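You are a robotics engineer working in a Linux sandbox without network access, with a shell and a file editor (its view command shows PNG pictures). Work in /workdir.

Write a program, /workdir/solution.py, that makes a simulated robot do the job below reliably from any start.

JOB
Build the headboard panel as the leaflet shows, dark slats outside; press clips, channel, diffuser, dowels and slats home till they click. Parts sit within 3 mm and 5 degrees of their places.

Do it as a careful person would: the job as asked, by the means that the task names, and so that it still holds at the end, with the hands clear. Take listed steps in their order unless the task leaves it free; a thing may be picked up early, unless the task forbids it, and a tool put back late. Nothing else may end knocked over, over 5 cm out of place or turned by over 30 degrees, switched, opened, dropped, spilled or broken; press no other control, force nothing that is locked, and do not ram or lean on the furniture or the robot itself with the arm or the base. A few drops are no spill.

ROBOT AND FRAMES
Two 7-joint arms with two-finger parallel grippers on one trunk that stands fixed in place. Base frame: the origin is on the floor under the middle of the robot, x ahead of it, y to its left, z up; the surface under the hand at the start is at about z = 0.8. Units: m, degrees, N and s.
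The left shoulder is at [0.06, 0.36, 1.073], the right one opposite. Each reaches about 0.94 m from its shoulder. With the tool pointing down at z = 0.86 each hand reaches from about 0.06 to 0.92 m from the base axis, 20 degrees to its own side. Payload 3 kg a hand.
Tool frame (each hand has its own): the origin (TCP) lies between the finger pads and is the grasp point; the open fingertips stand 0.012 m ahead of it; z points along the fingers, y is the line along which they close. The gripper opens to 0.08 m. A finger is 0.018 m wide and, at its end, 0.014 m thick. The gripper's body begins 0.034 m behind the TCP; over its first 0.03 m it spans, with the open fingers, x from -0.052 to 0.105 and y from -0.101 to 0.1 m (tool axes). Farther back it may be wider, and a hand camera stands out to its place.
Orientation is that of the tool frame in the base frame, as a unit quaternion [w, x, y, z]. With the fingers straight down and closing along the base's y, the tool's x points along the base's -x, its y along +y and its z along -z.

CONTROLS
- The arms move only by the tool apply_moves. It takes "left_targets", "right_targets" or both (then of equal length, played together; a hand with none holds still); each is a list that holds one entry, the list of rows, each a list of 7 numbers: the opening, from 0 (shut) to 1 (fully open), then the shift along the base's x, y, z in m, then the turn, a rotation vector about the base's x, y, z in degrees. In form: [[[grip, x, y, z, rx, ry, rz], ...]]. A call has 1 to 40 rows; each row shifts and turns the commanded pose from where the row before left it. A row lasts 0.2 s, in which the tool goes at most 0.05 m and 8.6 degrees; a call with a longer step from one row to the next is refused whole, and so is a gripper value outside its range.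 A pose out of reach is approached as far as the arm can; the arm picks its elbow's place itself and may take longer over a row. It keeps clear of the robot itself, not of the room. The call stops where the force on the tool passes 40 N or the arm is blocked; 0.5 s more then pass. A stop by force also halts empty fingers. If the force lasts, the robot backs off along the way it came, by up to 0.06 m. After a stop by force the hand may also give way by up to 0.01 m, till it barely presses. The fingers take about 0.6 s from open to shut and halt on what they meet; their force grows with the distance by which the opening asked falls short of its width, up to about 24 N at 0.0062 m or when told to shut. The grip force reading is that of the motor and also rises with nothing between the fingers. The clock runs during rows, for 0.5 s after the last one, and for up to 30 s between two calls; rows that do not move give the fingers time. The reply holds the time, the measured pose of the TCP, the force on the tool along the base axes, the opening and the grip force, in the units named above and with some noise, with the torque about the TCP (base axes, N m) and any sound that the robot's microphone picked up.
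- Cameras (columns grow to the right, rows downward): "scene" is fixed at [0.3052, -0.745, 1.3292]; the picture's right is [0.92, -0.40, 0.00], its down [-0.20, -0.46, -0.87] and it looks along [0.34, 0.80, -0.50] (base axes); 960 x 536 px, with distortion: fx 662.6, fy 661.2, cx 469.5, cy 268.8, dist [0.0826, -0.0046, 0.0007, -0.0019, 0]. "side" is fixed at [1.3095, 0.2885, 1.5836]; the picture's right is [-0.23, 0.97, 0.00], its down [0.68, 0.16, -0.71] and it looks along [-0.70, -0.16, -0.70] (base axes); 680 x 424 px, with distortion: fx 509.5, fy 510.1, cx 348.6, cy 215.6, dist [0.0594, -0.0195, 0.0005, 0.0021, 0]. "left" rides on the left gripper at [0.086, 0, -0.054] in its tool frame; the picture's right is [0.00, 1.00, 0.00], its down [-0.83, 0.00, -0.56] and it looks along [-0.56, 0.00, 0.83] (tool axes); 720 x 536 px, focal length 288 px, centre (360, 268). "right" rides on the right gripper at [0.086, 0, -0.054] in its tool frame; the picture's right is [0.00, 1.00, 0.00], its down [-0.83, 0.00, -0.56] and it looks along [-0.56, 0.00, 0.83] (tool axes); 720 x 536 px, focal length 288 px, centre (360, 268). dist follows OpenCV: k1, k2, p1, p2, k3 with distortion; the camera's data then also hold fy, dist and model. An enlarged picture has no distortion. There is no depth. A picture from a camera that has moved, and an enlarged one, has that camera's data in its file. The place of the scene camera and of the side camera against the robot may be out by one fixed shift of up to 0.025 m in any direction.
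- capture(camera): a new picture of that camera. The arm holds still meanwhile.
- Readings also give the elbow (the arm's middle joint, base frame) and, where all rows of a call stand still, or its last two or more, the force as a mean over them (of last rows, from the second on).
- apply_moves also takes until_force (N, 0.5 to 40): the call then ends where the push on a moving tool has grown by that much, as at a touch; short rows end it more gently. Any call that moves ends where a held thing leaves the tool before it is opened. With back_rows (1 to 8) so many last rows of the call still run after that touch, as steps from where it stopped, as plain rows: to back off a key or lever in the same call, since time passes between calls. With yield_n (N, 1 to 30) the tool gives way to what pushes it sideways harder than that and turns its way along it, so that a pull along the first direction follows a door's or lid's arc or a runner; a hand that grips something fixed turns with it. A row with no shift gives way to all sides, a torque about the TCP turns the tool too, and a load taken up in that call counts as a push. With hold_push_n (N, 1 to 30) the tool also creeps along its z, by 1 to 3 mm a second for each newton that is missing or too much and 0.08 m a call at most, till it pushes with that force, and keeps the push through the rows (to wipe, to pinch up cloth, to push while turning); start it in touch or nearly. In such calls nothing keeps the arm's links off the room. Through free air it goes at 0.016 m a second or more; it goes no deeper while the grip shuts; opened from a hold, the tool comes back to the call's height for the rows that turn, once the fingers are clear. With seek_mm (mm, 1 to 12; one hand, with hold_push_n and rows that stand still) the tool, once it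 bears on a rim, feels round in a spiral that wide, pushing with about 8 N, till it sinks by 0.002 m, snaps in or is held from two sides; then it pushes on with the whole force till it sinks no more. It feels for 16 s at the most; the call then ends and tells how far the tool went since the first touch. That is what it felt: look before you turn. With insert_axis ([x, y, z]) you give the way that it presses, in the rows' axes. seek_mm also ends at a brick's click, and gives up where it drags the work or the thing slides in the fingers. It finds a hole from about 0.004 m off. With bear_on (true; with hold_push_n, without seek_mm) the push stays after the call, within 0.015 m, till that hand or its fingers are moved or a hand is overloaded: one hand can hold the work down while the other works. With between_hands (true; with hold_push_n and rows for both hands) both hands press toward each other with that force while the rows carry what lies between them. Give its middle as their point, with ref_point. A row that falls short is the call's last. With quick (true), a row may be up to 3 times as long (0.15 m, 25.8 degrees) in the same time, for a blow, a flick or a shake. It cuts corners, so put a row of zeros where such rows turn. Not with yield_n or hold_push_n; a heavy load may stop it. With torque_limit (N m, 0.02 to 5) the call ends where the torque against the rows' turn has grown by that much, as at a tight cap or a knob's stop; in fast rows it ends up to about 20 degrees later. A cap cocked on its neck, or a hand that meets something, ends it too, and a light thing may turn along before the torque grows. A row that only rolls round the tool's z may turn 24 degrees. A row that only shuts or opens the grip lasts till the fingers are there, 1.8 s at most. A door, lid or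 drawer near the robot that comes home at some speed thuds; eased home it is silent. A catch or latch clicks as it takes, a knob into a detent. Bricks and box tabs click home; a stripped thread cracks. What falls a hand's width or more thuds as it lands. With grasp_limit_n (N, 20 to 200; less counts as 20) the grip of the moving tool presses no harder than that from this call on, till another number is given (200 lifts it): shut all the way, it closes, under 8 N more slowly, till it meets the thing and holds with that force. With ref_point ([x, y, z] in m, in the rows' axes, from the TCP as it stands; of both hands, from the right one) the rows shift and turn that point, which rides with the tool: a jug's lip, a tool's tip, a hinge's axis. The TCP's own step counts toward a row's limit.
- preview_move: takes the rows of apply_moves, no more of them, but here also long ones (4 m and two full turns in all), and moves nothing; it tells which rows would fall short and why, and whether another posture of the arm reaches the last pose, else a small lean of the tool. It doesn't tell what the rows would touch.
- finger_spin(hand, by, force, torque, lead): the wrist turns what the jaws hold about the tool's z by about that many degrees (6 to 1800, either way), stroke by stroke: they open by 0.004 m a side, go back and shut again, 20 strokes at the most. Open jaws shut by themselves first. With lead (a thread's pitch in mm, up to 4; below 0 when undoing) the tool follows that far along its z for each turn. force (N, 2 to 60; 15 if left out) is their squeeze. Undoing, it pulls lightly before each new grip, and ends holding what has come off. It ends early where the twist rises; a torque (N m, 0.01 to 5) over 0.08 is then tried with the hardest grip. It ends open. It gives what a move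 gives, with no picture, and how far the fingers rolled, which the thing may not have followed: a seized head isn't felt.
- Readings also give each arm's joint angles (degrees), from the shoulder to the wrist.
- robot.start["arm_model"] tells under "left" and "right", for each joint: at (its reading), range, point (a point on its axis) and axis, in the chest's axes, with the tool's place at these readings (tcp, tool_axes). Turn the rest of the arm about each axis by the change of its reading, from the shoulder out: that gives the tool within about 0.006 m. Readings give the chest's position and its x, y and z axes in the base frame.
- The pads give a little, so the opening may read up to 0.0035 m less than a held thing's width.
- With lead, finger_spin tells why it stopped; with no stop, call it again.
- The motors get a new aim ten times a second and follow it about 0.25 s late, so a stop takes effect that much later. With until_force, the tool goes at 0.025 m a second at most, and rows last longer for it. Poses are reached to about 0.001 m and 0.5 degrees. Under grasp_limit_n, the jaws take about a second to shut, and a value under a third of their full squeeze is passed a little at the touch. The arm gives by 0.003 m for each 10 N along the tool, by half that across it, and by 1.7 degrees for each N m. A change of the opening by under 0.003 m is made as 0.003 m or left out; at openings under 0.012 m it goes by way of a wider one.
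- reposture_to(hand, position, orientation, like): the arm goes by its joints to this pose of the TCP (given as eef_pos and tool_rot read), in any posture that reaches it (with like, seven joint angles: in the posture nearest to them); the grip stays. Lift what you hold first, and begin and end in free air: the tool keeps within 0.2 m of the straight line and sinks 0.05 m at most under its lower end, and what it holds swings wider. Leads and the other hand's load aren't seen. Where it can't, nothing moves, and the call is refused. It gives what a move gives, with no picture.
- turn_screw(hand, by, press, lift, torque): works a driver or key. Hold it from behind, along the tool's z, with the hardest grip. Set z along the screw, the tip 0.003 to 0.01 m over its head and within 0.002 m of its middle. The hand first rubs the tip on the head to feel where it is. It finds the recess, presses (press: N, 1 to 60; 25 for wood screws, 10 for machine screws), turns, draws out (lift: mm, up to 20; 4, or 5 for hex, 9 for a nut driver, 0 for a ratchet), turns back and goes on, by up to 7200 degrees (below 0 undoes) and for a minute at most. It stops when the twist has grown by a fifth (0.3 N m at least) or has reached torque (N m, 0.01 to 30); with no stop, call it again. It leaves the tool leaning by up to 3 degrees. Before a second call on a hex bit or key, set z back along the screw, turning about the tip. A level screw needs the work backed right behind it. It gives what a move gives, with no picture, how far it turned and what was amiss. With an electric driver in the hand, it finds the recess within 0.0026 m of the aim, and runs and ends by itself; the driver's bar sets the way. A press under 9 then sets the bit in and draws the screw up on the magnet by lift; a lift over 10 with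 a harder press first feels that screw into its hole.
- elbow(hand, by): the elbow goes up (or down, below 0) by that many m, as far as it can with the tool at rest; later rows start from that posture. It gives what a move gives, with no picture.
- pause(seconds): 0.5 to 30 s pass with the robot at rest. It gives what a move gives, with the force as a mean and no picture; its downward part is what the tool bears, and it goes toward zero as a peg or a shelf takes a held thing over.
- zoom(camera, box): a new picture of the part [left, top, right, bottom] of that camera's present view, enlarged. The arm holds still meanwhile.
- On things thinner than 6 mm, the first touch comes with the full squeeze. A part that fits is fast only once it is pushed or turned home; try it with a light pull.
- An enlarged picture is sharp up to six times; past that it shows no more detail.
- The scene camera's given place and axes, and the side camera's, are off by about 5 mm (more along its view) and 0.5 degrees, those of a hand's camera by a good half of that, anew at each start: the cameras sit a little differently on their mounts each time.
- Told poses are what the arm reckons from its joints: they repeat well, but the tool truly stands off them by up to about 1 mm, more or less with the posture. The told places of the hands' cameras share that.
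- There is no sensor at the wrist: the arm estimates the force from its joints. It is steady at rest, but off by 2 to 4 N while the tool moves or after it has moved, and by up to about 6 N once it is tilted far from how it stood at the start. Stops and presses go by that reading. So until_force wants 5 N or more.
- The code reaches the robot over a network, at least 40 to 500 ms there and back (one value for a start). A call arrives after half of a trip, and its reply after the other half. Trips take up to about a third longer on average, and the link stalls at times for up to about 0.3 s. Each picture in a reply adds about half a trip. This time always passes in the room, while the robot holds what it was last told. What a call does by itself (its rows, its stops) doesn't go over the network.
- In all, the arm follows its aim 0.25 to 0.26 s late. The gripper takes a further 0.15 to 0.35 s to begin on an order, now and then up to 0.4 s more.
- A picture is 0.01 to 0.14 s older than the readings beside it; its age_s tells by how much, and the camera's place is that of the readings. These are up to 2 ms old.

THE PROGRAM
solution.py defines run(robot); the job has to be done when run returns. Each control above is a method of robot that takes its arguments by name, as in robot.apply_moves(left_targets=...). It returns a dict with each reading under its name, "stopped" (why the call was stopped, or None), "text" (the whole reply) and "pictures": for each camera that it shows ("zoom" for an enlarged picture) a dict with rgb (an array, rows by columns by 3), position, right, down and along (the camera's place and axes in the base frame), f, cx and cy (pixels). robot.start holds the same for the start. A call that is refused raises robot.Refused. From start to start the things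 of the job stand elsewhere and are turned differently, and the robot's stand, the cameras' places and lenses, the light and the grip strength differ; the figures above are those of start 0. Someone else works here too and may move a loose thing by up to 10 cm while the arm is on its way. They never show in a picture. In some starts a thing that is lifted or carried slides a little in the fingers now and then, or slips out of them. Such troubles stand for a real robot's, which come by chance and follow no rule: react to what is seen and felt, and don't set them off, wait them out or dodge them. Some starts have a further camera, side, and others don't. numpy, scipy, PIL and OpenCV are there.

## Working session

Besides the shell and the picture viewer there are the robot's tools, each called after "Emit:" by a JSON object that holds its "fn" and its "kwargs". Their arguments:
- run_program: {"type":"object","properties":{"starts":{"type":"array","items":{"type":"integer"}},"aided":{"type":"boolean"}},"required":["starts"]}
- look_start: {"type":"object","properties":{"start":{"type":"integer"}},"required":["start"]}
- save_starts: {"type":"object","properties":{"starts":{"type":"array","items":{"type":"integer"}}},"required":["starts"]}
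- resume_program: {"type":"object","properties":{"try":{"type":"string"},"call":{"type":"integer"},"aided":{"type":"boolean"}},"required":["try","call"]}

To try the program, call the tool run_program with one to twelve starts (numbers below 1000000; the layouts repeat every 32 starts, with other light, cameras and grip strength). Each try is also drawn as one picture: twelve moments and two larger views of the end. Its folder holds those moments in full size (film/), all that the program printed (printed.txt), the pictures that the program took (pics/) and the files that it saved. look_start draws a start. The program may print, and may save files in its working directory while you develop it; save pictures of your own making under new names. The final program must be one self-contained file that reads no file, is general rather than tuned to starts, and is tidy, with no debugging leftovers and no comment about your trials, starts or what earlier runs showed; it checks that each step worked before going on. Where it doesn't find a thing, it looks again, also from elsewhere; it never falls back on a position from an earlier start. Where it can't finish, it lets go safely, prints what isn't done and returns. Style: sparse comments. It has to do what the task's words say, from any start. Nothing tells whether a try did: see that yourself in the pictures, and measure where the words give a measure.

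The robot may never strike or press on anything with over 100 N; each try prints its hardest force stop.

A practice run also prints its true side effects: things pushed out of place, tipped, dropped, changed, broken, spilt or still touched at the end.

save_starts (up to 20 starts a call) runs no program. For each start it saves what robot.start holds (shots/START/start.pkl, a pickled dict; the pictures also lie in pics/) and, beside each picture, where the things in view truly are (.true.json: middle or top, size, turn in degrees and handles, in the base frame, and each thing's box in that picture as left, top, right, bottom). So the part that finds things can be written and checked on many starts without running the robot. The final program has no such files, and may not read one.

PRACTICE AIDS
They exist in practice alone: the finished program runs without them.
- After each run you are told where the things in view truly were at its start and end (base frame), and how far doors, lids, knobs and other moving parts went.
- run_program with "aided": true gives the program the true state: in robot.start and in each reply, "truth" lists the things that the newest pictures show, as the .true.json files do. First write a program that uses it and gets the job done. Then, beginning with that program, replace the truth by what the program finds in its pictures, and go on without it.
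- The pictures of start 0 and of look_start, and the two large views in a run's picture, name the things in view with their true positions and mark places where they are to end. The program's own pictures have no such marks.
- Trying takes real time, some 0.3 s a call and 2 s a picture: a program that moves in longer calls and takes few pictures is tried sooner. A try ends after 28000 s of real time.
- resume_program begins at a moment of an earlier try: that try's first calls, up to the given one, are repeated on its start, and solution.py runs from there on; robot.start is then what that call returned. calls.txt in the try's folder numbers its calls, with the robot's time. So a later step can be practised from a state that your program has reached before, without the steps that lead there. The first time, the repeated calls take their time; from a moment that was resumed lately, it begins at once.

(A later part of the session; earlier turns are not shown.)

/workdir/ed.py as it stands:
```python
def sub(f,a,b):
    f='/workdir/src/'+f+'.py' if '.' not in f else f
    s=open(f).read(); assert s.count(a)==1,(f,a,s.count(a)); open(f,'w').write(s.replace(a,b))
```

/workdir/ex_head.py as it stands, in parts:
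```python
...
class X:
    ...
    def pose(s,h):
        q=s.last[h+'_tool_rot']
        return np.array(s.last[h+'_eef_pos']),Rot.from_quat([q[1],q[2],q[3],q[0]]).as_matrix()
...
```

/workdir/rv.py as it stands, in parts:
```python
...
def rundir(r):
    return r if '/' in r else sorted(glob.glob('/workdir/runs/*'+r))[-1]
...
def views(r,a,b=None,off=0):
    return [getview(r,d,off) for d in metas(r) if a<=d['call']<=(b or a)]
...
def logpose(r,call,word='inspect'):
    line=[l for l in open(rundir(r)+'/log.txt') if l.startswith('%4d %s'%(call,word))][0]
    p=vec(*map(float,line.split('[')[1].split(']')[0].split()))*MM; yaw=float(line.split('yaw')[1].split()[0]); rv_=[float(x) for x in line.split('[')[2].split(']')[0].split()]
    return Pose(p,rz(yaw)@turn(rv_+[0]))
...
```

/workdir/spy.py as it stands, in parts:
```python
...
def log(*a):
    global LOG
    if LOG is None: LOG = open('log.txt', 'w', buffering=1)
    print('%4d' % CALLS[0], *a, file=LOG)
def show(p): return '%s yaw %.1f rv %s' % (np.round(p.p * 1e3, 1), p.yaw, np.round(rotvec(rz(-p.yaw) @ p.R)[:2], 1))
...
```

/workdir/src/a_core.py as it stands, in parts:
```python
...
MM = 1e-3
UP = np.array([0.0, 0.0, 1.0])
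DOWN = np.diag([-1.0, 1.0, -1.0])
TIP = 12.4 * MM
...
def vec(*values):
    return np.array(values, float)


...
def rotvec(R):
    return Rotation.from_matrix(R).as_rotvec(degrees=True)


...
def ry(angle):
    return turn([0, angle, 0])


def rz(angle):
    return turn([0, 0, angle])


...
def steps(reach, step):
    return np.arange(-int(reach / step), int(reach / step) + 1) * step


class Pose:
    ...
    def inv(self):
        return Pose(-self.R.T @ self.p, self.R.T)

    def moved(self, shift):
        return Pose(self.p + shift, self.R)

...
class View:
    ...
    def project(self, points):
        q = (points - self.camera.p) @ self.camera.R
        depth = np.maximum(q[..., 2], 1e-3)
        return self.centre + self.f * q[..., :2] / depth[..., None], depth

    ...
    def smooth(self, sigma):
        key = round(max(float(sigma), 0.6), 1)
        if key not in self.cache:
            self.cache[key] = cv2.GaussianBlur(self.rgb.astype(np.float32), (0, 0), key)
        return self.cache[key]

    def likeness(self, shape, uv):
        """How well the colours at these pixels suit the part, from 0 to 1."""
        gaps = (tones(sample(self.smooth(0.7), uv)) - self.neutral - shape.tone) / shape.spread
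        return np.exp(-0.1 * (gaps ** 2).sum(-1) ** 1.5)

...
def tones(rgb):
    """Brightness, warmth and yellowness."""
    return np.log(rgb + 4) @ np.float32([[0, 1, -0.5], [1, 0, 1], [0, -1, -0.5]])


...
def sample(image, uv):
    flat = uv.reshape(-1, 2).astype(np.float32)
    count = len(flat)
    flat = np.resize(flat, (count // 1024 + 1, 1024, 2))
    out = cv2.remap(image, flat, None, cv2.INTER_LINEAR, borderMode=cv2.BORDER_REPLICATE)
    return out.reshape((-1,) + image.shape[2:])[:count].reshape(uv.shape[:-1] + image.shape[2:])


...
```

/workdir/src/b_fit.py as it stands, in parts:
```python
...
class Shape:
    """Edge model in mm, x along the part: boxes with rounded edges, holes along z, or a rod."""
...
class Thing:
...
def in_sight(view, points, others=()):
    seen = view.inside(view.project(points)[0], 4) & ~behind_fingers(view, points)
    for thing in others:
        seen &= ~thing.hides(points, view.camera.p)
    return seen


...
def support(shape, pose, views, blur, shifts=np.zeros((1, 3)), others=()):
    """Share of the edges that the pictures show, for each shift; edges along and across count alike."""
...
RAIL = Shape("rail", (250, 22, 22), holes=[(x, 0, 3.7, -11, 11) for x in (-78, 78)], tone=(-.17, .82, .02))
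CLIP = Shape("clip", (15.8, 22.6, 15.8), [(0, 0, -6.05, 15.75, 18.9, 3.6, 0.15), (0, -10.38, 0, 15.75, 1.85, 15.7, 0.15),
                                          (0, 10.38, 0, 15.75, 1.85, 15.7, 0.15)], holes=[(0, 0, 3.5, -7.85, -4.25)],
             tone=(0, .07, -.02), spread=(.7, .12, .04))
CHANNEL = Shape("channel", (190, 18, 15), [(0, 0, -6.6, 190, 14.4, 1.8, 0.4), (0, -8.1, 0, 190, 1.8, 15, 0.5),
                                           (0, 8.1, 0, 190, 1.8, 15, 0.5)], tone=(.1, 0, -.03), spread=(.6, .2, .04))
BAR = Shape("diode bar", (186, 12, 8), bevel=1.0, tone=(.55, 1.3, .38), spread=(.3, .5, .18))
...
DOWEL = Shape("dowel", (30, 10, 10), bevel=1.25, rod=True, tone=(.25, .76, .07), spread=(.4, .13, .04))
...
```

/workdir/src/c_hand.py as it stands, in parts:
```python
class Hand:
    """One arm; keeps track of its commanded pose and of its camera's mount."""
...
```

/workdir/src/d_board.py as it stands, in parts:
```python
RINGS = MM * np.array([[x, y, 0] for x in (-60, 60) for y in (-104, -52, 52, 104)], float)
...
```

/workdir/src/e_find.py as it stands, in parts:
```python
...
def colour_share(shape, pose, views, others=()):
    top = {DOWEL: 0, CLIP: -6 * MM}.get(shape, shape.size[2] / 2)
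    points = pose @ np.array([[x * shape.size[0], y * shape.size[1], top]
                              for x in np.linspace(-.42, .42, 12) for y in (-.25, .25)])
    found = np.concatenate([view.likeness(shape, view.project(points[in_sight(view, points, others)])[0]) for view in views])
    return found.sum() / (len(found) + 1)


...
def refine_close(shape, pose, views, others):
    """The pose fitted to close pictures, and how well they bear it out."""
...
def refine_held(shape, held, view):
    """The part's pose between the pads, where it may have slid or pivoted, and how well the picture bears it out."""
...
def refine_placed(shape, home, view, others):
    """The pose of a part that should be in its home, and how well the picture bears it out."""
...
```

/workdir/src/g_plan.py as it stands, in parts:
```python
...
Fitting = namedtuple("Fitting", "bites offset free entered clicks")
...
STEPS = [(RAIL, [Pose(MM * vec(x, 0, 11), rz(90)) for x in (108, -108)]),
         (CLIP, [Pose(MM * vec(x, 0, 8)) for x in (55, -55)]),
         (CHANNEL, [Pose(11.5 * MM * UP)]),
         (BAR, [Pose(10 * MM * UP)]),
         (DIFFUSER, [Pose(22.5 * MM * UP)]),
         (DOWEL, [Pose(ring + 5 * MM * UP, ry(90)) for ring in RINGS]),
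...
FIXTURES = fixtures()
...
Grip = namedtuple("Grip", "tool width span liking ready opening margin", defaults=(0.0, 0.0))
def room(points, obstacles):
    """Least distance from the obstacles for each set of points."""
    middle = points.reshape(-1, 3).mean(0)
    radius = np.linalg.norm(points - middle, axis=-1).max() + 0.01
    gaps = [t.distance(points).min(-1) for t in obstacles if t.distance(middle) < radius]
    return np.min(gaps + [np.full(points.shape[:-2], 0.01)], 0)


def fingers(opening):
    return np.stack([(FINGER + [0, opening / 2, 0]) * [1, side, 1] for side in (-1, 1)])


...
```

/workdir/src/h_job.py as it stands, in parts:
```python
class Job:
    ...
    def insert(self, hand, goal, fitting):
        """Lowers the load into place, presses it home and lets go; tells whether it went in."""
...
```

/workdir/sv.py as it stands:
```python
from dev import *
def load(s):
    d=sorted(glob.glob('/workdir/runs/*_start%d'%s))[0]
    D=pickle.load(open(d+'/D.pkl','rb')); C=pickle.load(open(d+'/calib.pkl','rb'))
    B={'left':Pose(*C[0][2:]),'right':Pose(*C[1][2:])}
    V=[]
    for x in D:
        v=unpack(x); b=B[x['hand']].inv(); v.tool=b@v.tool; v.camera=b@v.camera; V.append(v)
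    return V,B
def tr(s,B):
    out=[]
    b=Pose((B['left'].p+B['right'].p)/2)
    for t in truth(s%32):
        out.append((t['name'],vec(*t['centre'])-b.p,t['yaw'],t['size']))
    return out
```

View /workdir/m.png

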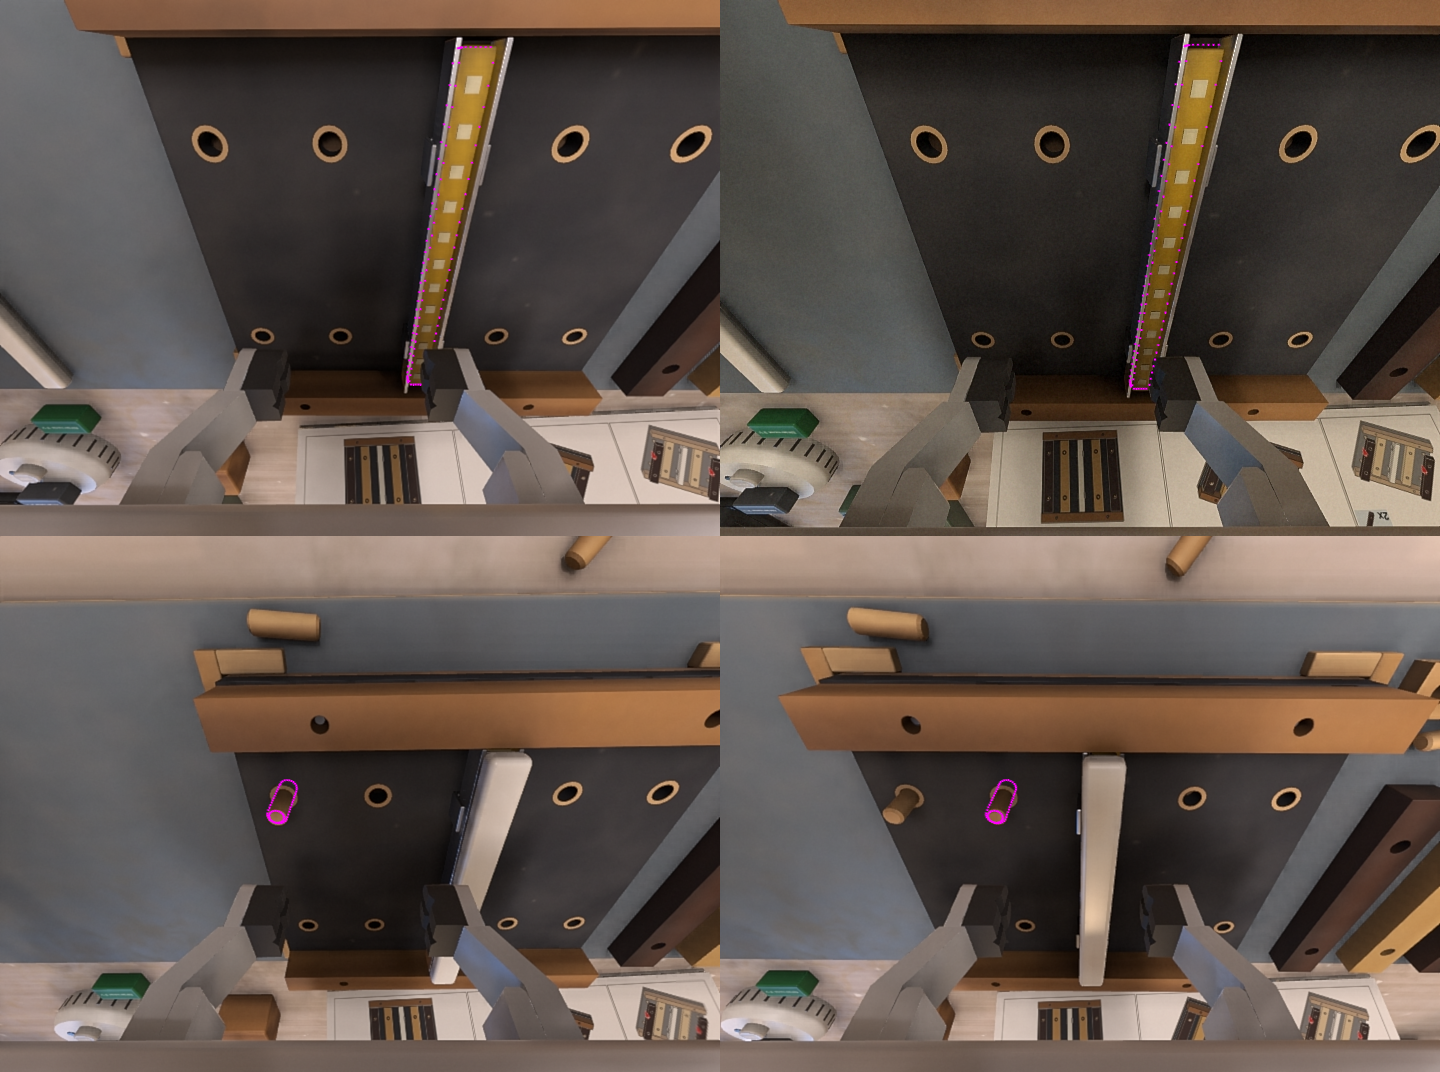

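```bash
cd /workdir && python3 - <<'E'
from rv import *
r='017_start2'
V=views(r,225,229); B=V[0].board; t=B@Pose(MM*vec(35.1,-237.25,-14))
for dz in (4,4.5,5,5.5):
  out=[]
  for v in V:
    xs=np.arange(-95,95,.1); P=t@(MM*np.c_[xs,0*xs,0*xs+dz])
    b=sample(v.smooth(.6),v.project(P)[0])[:,2]
    b=b-ndi.percentile_filter(b,20,200); m=b>.5*ndi.maximum_filter1d(b,160)
    lab,n=ndi.label(m); c=[(xs[lab==k].mean(),(lab==k).sum()*.1) for k in range(1,n+1) if 3<(lab==k).sum()*.1<8]
    ys=np.arange(-5,5,.05); x0=c[2][0]; bb=sample(v.smooth(.6),v.project(t@(MM*np.c_[0*ys+x0,ys,0*ys+dz]))[0])[:,2]; mm=bb>(bb.max()+bb.min())/2
    print(dz,np.array(c)[:,0].round(1),np.median(np.array(c)[:,1]),'y',ys[mm].mean().round(2),mm.sum()*.05)
def col(v,sh,pose,others=()):
    top={DOWEL:0,CLIP:-6*MM}.get(sh,sh.size[2]/2)
    P=pose@np.array([[x*sh.size[0],y*sh.size[1],top] for x in np.linspace(-.42,.42,12) for y in (-.25,.25)])
    P=P[in_sight(v,P,others)]
    return np.percentile(tones(sample(v.smooth(.7),v.project(P)[0]))-v.neutral-sh.tone,(25,50,75),axis=0).T.round(2).tolist()
for r,c,sh,home in (('019_start12',274,BAR,STEPS[3][1][0]),('019_start9',360,BAR,STEPS[3][1][0]),('019_start12',348,DOWEL,Pose(RINGS[0]+3*MM*UP,ry(90))),('019_start12',399,DOWEL,Pose(RINGS[1]+3*MM*UP,ry(90)))):
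    v=views(r,c)[0]; print(sh.name,col(v,sh,v.board@home,[Thing(t.shape,v.board@t.pose) for t in FIXTURES]))
E
ls /tmp/all*.pkl | wc -l
```

```text
4 [-82.  -67.  -52.  -37.  -22.1  -7.    7.9  22.9  37.9  52.9  67.8  82.7] 5.6000000000000005 y 0.25 5.45
4 [-81.8 -66.8 -51.8 -36.9 -21.8  -6.8   8.2  23.3  38.2  53.1  68.3  83.4] 5.300000000000001 y -0.18 5.4
4.5 [-81.9 -67.  -52.1 -37.1 -22.2  -7.1   7.7  22.7  37.6  52.6  67.5  82.4] 5.550000000000001 y 0.15 5.45
4.5 [-81.9 -67.  -52.  -37.1 -22.1  -7.2   7.7  22.7  37.6  52.5  67.6  82.7] 5.300000000000001 y -0.18 5.4
5 [-81.9 -67.1 -52.1 -37.2 -22.3  -7.3   7.5  22.5  37.4  52.3  67.2  82. ] 5.5 y 0.05 5.45
5 [-82.  -67.2 -52.2 -37.4 -22.5  -7.6   7.3  22.2  37.   51.9  66.9  81.9] 5.300000000000001 y -0.18 5.4
5.5 [-81.9 -67.1 -52.2 -37.3 -22.4  -7.4   7.4  22.2  37.1  52.   66.8  81.7] 5.5 y -0.05 5.45
5.5 [-82.  -67.3 -52.4 -37.6 -22.8  -8.    6.8  21.7  36.5  51.2  66.2  81.1] 5.25 y -0.15 5.3500000000000005
diode bar [[-0.75, -0.47, -0.31], [-0.35, -0.22, -0.07], [-0.16, -0.13, -0.08]]
diode bar [[-0.91, -0.74, -0.43], [-0.27, -0.06, 0.02], [-0.16, -0.06, -0.03]]
dowel [[-0.98, -0.85, -0.66], [-0.01, 0.02, 0.03], [-0.02, -0.01, -0.01]]
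dowel [[-1.13, -1.05, -0.67], [0.04, 0.05, 0.07], [-0.02, -0.02, -0.01]]
16
```

```bash
cd /workdir && ls -l --time-style=+%T runs/019_start*/film.png | awk '{print $6,$7}'; python3 - <<'E'
from ed import sub
sub('b_fit',"np.sqrt(abs(reach) / MM) * 3, 1, 30))","np.sqrt(abs(reach) / MM) * 3, 0, 30))")
sub('b_fit','''BAR = Shape("diode bar", (186, 12, 8), bevel=1.0, tone=(.55, 1.3, .38), spread=(.3, .5, .18))''',
'''BAR = Shape("diode bar", (186, 12, 8), [(0, 0, 0, 186, 12.3, 8, 1)] + [(15 * k - 82.5, 0, 4.6, 5.2, 5.2, 0, 0) for k in range(12)],
            tone=(.55, 1.3, .38), spread=(.3, .5, .18))''')
sub('a_core','''    def likeness(self, shape, uv):
        """How well the colours at these pixels suit the part, from 0 to 1."""
        gaps = (tones(sample(self.smooth(0.7), uv)) - self.neutral - shape.tone) / shape.spread
        return np.exp(-0.1 * (gaps ** 2).sum(-1) ** 1.5)
''','''    def likeness(self, shape, uv, shade=0.0):
        """How well the colours at these pixels suit the part, from 0 to 1; it may be darker by the shade."""
        gaps = tones(sample(self.smooth(0.7), uv)) - self.neutral - shape.tone
        gaps[..., 0] -= np.clip(gaps[..., 0], -shade, 0)
        return np.exp(-0.1 * ((gaps / shape.spread) ** 2).sum(-1) ** 1.5)
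''')
sub('e_find',"def colour_share(shape, pose, views, others=()):","def colour_share(shape, pose, views, others, shade):")
sub('e_find',"[in_sight(view, points, others)])[0]) for view in views])","[in_sight(view, points, others)])[0], shade)\n                            for view in views])")
sub('e_find','''def merit(shape, pose, views, others, blur=MM):
    return support(shape, pose, views, blur, others=others)[0] * min(colour_share(shape, pose, views, others) / 0.65, 1)''',
'''def merit(shape, pose, views, others, blur, shade=0.3):
    return support(shape, pose, views, blur, others=others)[0] * min(colour_share(shape, pose, views, others, shade) / 0.65, 1)''')
sub('e_find',"merits = [merit(shape, p, [view], others, 0.4 * MM) for p in fits]","merits = [merit(shape, p, [view], others, 0.4 * MM, 1.2) for p in fits]")
sub('g_plan',"DOWEL: Fitting((12,), 0, 10, 6.5, True)","DOWEL: Fitting((12,), 0, 12, 8.5, True)")
sub('g_plan',"Pose(ring + 5 * MM * UP, ry(90))","Pose(ring + 3 * MM * UP, ry(90))")
sub('g_plan',"BAR: Fitting((5,), 15, 14, 11.7, False)","BAR: Fitting((5,), 15, 4, 1.6, False)")
E
cat > /tmp/t3.py <<'E'
import sys; sys.path.insert(0,'/workdir')
from rv import *
import time
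for s,c in ((2,234),(3,250),(7,222),(9,264),(12,261)):
    v=views('019_start%d'%s,c)[0]; t=time.time(); h,w=refine_held(BAR,v.load.pose,v); print(s,v.load.pose.p/MM,h.p/MM,rotvec(h.R@v.load.pose.R.T),round(w,2),round(time.time()-t,1))
for r,c,sh,home in (('019_start12',274,BAR,STEPS[3][1][0]),('019_start9',360,BAR,STEPS[3][1][0]),('019_start12',348,DOWEL,STEPS[5][1][0]),('019_start12',399,DOWEL,STEPS[5][1][1]),('019_start12',399,DOWEL,STEPS[5][1][2]),('019_start12',399,DOWEL,STEPS[5][1][0]),('019_start12',304,BAR,STEPS[3][1][0])):
    v=views(r,c)[0]; O=[Thing(t.shape,v.board@t.pose) for t in FIXTURES+[Thing(CHANNEL,STEPS[2][1][0])]]
    p,w=refine_placed(sh,v.board@home,v,O); print(sh.name,c,((v.board.inv()@p).p-home.p)/MM,round(w,2))
for s in (1,2,7,10,11,12):
    r='017_start%d'%s
    l=[l for l in open(rundir(r)+'/log.txt') if ' inspect right diode' in l][0]; c=int(l.split()[0])
    V=views(r,c-2,c); B=V[0].board; g=B@logpose(r,c); t=time.time()
    p,w=refine_close(BAR,g,V,[Thing(t.shape,B@t.pose) for t in FIXTURES]); print(s,show(B.inv()@p),round(w,2),round(time.time()-t,1))
E
python3 /tmp/t3.py; cat tf.py
```

```text
00:00:00 runs/019_start0/film.png
00:00:00 runs/019_start12/film.png
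00:00:00 runs/019_start2/film.png
00:00:00 runs/019_start3/film.png
00:00:00 runs/019_start7/film.png
00:00:00 runs/019_start9/film.png
2 [-14.59  -0.    11.15] [-14.53   0.04  10.44] [0.02 0.23 0.  ] 0.87 0.5
3 [-14.87   0.    11.17] [-15.03   0.    10.78] [ 0.01  0.23 -0.11] 0.88 0.4
7 [-14.5    0.    10.89] [-14.4   -0.02  10.37] [-0.09  0.23  0.03] 0.88 0.5
9 [-14.9   0.   10.9] [-14.99  -0.    10.76] [-0.13  0.1   0.14] 0.89 0.5
12 [-14.97   0.    12.29] [-15.27  -0.01  11.59] [-0.02  0.31 -0.05] 0.88 0.5
diode bar 274 [ 0.13 -0.31 -0.11] 0.82
diode bar 360 [ 0.78 -0.24  1.01] 0.83
dowel 348 [ 0.06 -0.01  1.23] 0.78
dowel 399 [0.23 0.3  0.35] 0.78
dowel 399 [-0.18  0.27 -0.13] 0.04
dowel 399 [0.28 0.23 0.54] 0.76
diode bar 304 [-0.11 -0.29 -0.65] 0.02
1 [  62.7 -236.1  -14. ] yaw -1.0 rv [-0.  0.] 0.4 0.7
2 [  35.4 -237.2  -14. ] yaw 0.0 rv [-0.  0.] 0.9 0.8
7 [  35.5 -236.8  -14. ] yaw -0.0 rv [-0.  0.] 0.9 0.8
10 [  35.3 -236.9  -14. ] yaw -0.0 rv [-0.  0.] 0.93 0.8
11 [  35. -238.  -14.] yaw -0.0 rv [-0.  0.] 0.93 0.7
12 [  34.1 -237.7  -14. ] yaw -0.0 rv [-0.  0.] 0.92 0.8
from sv import *
import time
I=Pose([0,0,0]); SH={'rail':RAIL,'bar':BAR,'light':CHANNEL,'diffuser':DIFFUSER,'dowel':DOWEL,'pale':PALE,'clip':CLIP}
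W_={RACK:1,RAIL:2,PALE:2,DARK:2,BAR:1,DIFFUSER:1,DOWEL:8,CHANNEL:1,CLIP:2}
ims=[]
for s in map(int,sys.argv[1:]):
    V,B=load(s); T=[(SH[[k for k in SH if k in x[0].split()][0]],)+x[1:] for x in tr(s,B)]; t=time.time()
    h=len(V)//2
    for W in (V[:h],V[h:]):
        n=mat_tone(W,I)
        for v in W: v.neutral=n
    things=find_loose(V,I,fixtures(),W_); line=''
    for sh in W_:
        g=[x for x in things if x.shape is sh]
        line+='%s %s%s '%(sh.name[:4],'%.2f'%min([x.worth for x in g]+[1]),'' if len(g)==W_[sh] else '(N%d)'%len(g))
    for sh,p,*_ in T:
        e=min([np.linalg.norm(x.pose.p-p) for x in things if x.shape is sh]+[1])
        if e>.0035: line+='ERR %s %.0f '%(sh.name,e*1e3)
    print(s,line,'%.0fs'%(time.time()-t),flush=True)
    pickle.dump([(t.shape.name,t.pose.p,t.pose.R) for t in things],open('/tmp/all%d.pkl'%s,'wb'))
    for x in things:
        if x.shape is CLIP:
            v=best_views(CLIP,x.pose,V,[])[0]; u=v.project(x.pose.p)[0].astype(int)
            im=cv2.resize(cv2.copyMakeBorder(v.rgb,40,40,40,40,0)[u[1]+5:u[1]+75,u[0]+5:u[0]+75],None,fx=3,fy=3,interpolation=cv2.INTER_CUBIC)
            for q in (v.project(visible_edges(CLIP,x.pose,v)[0])[0]-u+35.5)*3: cv2.circle(im,(int(q[0]),int(q[1])),1,(255,0,255),-1)
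            cv2.putText(im,'%.2f up %.2f'%(x.worth,x.pose.R[2,2]),(3,15),0,.5,(255,255,0)); ims.append(im)
montage(ims,8,'/tmp/m%d.png'%s,200)
```

```bash
cd /workdir && python3 - <<'E'
from ed import sub
# tilted grips for rails
sub('g_plan','''        for flip, (k, bite), shift in product((0, 180), enumerate(fitting.bites), (0, 15, -15, 30, -30, 45, -45, 60, -60)):
            offset = fitting.offset + shift
            local = Pose(vec(-offset * MM, 0, shape.size[2] / 2 + TIP - bite * MM), DOWN)
            if abs(offset) <= 60:
                yield Grip(Pose(pose.p, R @ rz(flip)) @ local, shape.size[1], span, -dislike - k - abs(shift) / 20,
                           abs(offset) <= (60 if shape is RAIL else 30))
''','''        for flip, (k, bite), shift, tilt in product((0, 180), enumerate(fitting.bites), steps(75, 15), (0, -15)[:1 + (shape is RAIL)]):
            offset = fitting.offset + shift
            local = Pose(vec(-offset * MM, 0, shape.size[2] / 2 + TIP - bite * MM), ry(tilt) @ DOWN)
            if abs(offset) <= 60:
                yield Grip(Pose(pose.p, R @ rz(flip)) @ local, shape.size[1], span, -dislike - k - abs(shift) / 20 + tilt / 12,
                           abs(offset) <= (60 if shape is RAIL else 30))
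''')
sub('g_plan','''            lifted = tool.moved(UP * (14 * MM if shape is BAR else 0))
            if room(lifted @ fingers(shape.size[1] + 5 * MM), obstacles).min() > 0.5 * MM:''','''            if shape is BAR or room(tool @ fingers(shape.size[1] + 5 * MM), obstacles).min() > 0.5 * MM:''')
sub('g_plan','''SAFE = 58 * MM
''','''SAFE, RIM = 58 * MM, 19 * MM
''')
sub('c_hand','''    """One arm; keeps track of its commanded pose and of its camera's mount."""
''','''    """One arm; keeps track of its commanded pose and of its camera's mount."""
    snaps = 0
''')
sub('c_hand',"        self.grip, self.snaps, self.neutral = 1.0, 0, np.zeros(3)\n","        self.grip, self.neutral = 1.0, np.zeros(3)\n")
sub('c_hand','''        self.stopped, self.text = reply["stopped"], reply["text"]
        self.snaps += "snap" in self.text or "click" in self.text
''','''        self.stopped = reply["stopped"]
        Hand.snaps += "snap" in reply["text"].partition("heard")[2]
''')
E
grep -ho "'[^']*heard[^']*'" runs/01[6-9]*/trace.txt | sort | uniq -c; grep -ho "stopped in row [0-9]* ([a-z ]*): [^\"']*" runs/01[6-9]*/trace.txt | cut -d: -f2- | sed 's/[0-9.]\+/N/g' | sort | uniq -c | cut -c1-260
```

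```text
     34 'heard: snap'
     19  it sank and bears again, or is held from two sides; the commanded pose is now the measured one
    188  the force on the tool changed by as much as was asked; the commanded pose now lies on the row
      1  the held thing left the tool; the commanded pose is now the measured one
```

```bash
cd /workdir && wc -l src/*.py spy.py && cat src/a_core.py && cat build.sh
```

```text
  171 src/a_core.py
  220 src/b_fit.py
  176 src/c_hand.py
  117 src/d_board.py
  223 src/e_find.py
   26 src/f_job.py
  179 src/g_plan.py
  492 src/h_job.py
   57 spy.py
 1661 total
"""Assembles the headboard panel: rails, clips, channel, diode bar, diffuser, dowels, slats."""
from collections import namedtuple
from itertools import product

import cv2
import numpy as np
from scipy import ndimage as ndi
from scipy.optimize import least_squares
from scipy.spatial.transform import Rotation

MM = 1e-3
UP = np.array([0.0, 0.0, 1.0])
DOWN = np.diag([-1.0, 1.0, -1.0])
TIP = 12.4 * MM
LENS = np.array([0.086, 0.0, -0.054])
LENS_AXES = np.array([[0, 1, 0], [-0.82682, 0, -0.56246], [-0.56246, 0, 0.82682]]).T
WIDTH, HEIGHT = 720, 536


class Trouble(Exception):
    pass


def vec(*values):
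    return np.array(values, float)


def unit(v):
    return v / np.maximum(np.linalg.norm(v, axis=-1, keepdims=True), 1e-12)


def turn(rotvec):
    return Rotation.from_rotvec(rotvec, degrees=True).as_matrix()


def rotvec(R):
    return Rotation.from_matrix(R).as_rotvec(degrees=True)


def rx(angle):
    return turn([angle, 0, 0])


def ry(angle):
    return turn([0, angle, 0])


def rz(angle):
    return turn([0, 0, angle])


def wrap(angle, period=360.0):
    return (angle + period / 2) % period - period / 2


def heading(v):
    return np.degrees(np.arctan2(v[1], v[0]))


def lattice(*ranges):
    return np.stack(np.meshgrid(*ranges), -1).reshape(-1, len(ranges))


def steps(reach, step):
    return np.arange(-int(reach / step), int(reach / step) + 1) * step


class Pose:
    def __init__(self, p, R=np.eye(3)):
        self.p, self.R = np.array(p, float), np.array(R, float)

    def __matmul__(self, other):
        if isinstance(other, Pose):
            return Pose(self.p + self.R @ other.p, self.R @ other.R)
        return np.asarray(other) @ self.R.T + self.p

    def inv(self):
        return Pose(-self.R.T @ self.p, self.R.T)

    def moved(self, shift):
        return Pose(self.p + shift, self.R)

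    @property
    def yaw(self):
        return heading(self.R[:, 0])


def downward(p, yaw=0.0, tilt=0.0):
    """Tool pose with the fingers down; a positive tilt lifts the camera."""
    return Pose(p, rz(yaw) @ ry(tilt) @ DOWN)


class View:
    """A hand camera's picture together with the pose of that hand."""

    def __init__(self, picture, tool, hand):
        self.rgb = picture["rgb"]
        self.f, self.centre = picture["f"], vec(picture["cx"], picture["cy"]) - 0.5
        self.tool, self.opening, self.neutral = tool, hand.width, hand.neutral
        self.camera = tool @ hand.mount
        self.cache = {}

    def project(self, points):
        q = (points - self.camera.p) @ self.camera.R
        depth = np.maximum(q[..., 2], 1e-3)
        return self.centre + self.f * q[..., :2] / depth[..., None], depth

    def inside(self, uv, margin=2):
        return ((uv > margin) & (uv < vec(WIDTH, HEIGHT) - 1 - margin)).all(-1)

    def ray(self, uv):
        d = (np.asarray(uv, float) - self.centre) / self.f
        return np.concatenate([d, np.ones_like(d[..., :1])], -1) @ self.camera.R.T

    def on_level(self, uv, z):
        d = self.ray(uv)
        return self.camera.p + d * (z - self.camera.p[2]) / d[..., 2:]

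    def smooth(self, sigma):
        key = round(max(float(sigma), 0.6), 1)
        if key not in self.cache:
            self.cache[key] = cv2.GaussianBlur(self.rgb.astype(np.float32), (0, 0), key)
        return self.cache[key]

    def likeness(self, shape, uv, shade=0.0):
        """How well the colours at these pixels suit the part, from 0 to 1; it may be darker by the shade."""
        gaps = tones(sample(self.smooth(0.7), uv)) - self.neutral - shape.tone
        gaps[..., 0] -= np.clip(gaps[..., 0], -shade, 0)
        return np.exp(-0.1 * ((gaps / shape.spread) ** 2).sum(-1) ** 1.5)

    def strokes(self, radius):
        """Edge strength in eight directions, spread over the radius in pixels."""
        key = ("strokes", int(max(round(radius), 1)))
        if key not in self.cache:
            sigma = max(key[1] / 3, 1)
            a, b = edge_field(self.smooth(sigma), 0.1 / sigma ** 0.5)
            kernel = cv2.getStructuringElement(cv2.MORPH_ELLIPSE, (2 * key[1] + 1,) * 2)
            layers = (np.maximum(a * np.cos(t) + b * np.sin(t), 0) ** 3 / (a * a + b * b + 1e-6)
                      for t in np.arange(8, dtype=np.float32) * np.float32(np.pi / 4))
            self.cache[key] = np.array([cv2.GaussianBlur(cv2.dilate(m, kernel), (0, 0), key[1] / 2) for m in layers])
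        return self.cache[key]


def tones(rgb):
    """Brightness, warmth and yellowness."""
    return np.log(rgb + 4) @ np.float32([[0, 1, -0.5], [1, 0, 1], [0, -1, -0.5]])


def edge_field(rgb, faint):
    """Cosine and sine of twice the edges' direction, scaled by their strength (at most 1)."""
    root = np.sqrt(rgb + 4)
    du, dv = (cv2.Sobel(root, -1, *order, scale=1 / 8) for order in ((1, 0), (0, 1)))
    ones = np.ones(3, np.float32)
    a, b = (du * du - dv * dv) @ ones, 2 * (du * dv) @ ones
    scale = np.hypot(a, b) + faint ** 2
    return a / scale, b / scale


def sample(image, uv):
    flat = uv.reshape(-1, 2).astype(np.float32)
    count = len(flat)
    flat = np.resize(flat, (count // 1024 + 1, 1024, 2))
    out = cv2.remap(image, flat, None, cv2.INTER_LINEAR, borderMode=cv2.BORDER_REPLICATE)
    return out.reshape((-1,) + image.shape[2:])[:count].reshape(uv.shape[:-1] + image.shape[2:])


def level_grid(low, high, step, z):
    xs, ys = np.arange(low[0], high[0], step), np.arange(low[1], high[1], step)
    return np.stack([*np.meshgrid(xs, ys, indexing="ij"), np.full((len(xs), len(ys)), z)], -1)


#!/bin/bash
# build.sh: dev build (with spy.py); build.sh final: strips the DEV lines
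cd /workdir
if [ "$1" = final ]; then cat src/[a-y]_*.py | sed -E 's/^( +)  ([^ ].*)  # DEV2$/\1\2/' | grep -v '# DEV$' > solution.py
else cat src/[a-y]_*.py spy.py "$@" > solution.py; fi
python3 -m py_compile solution.py
```

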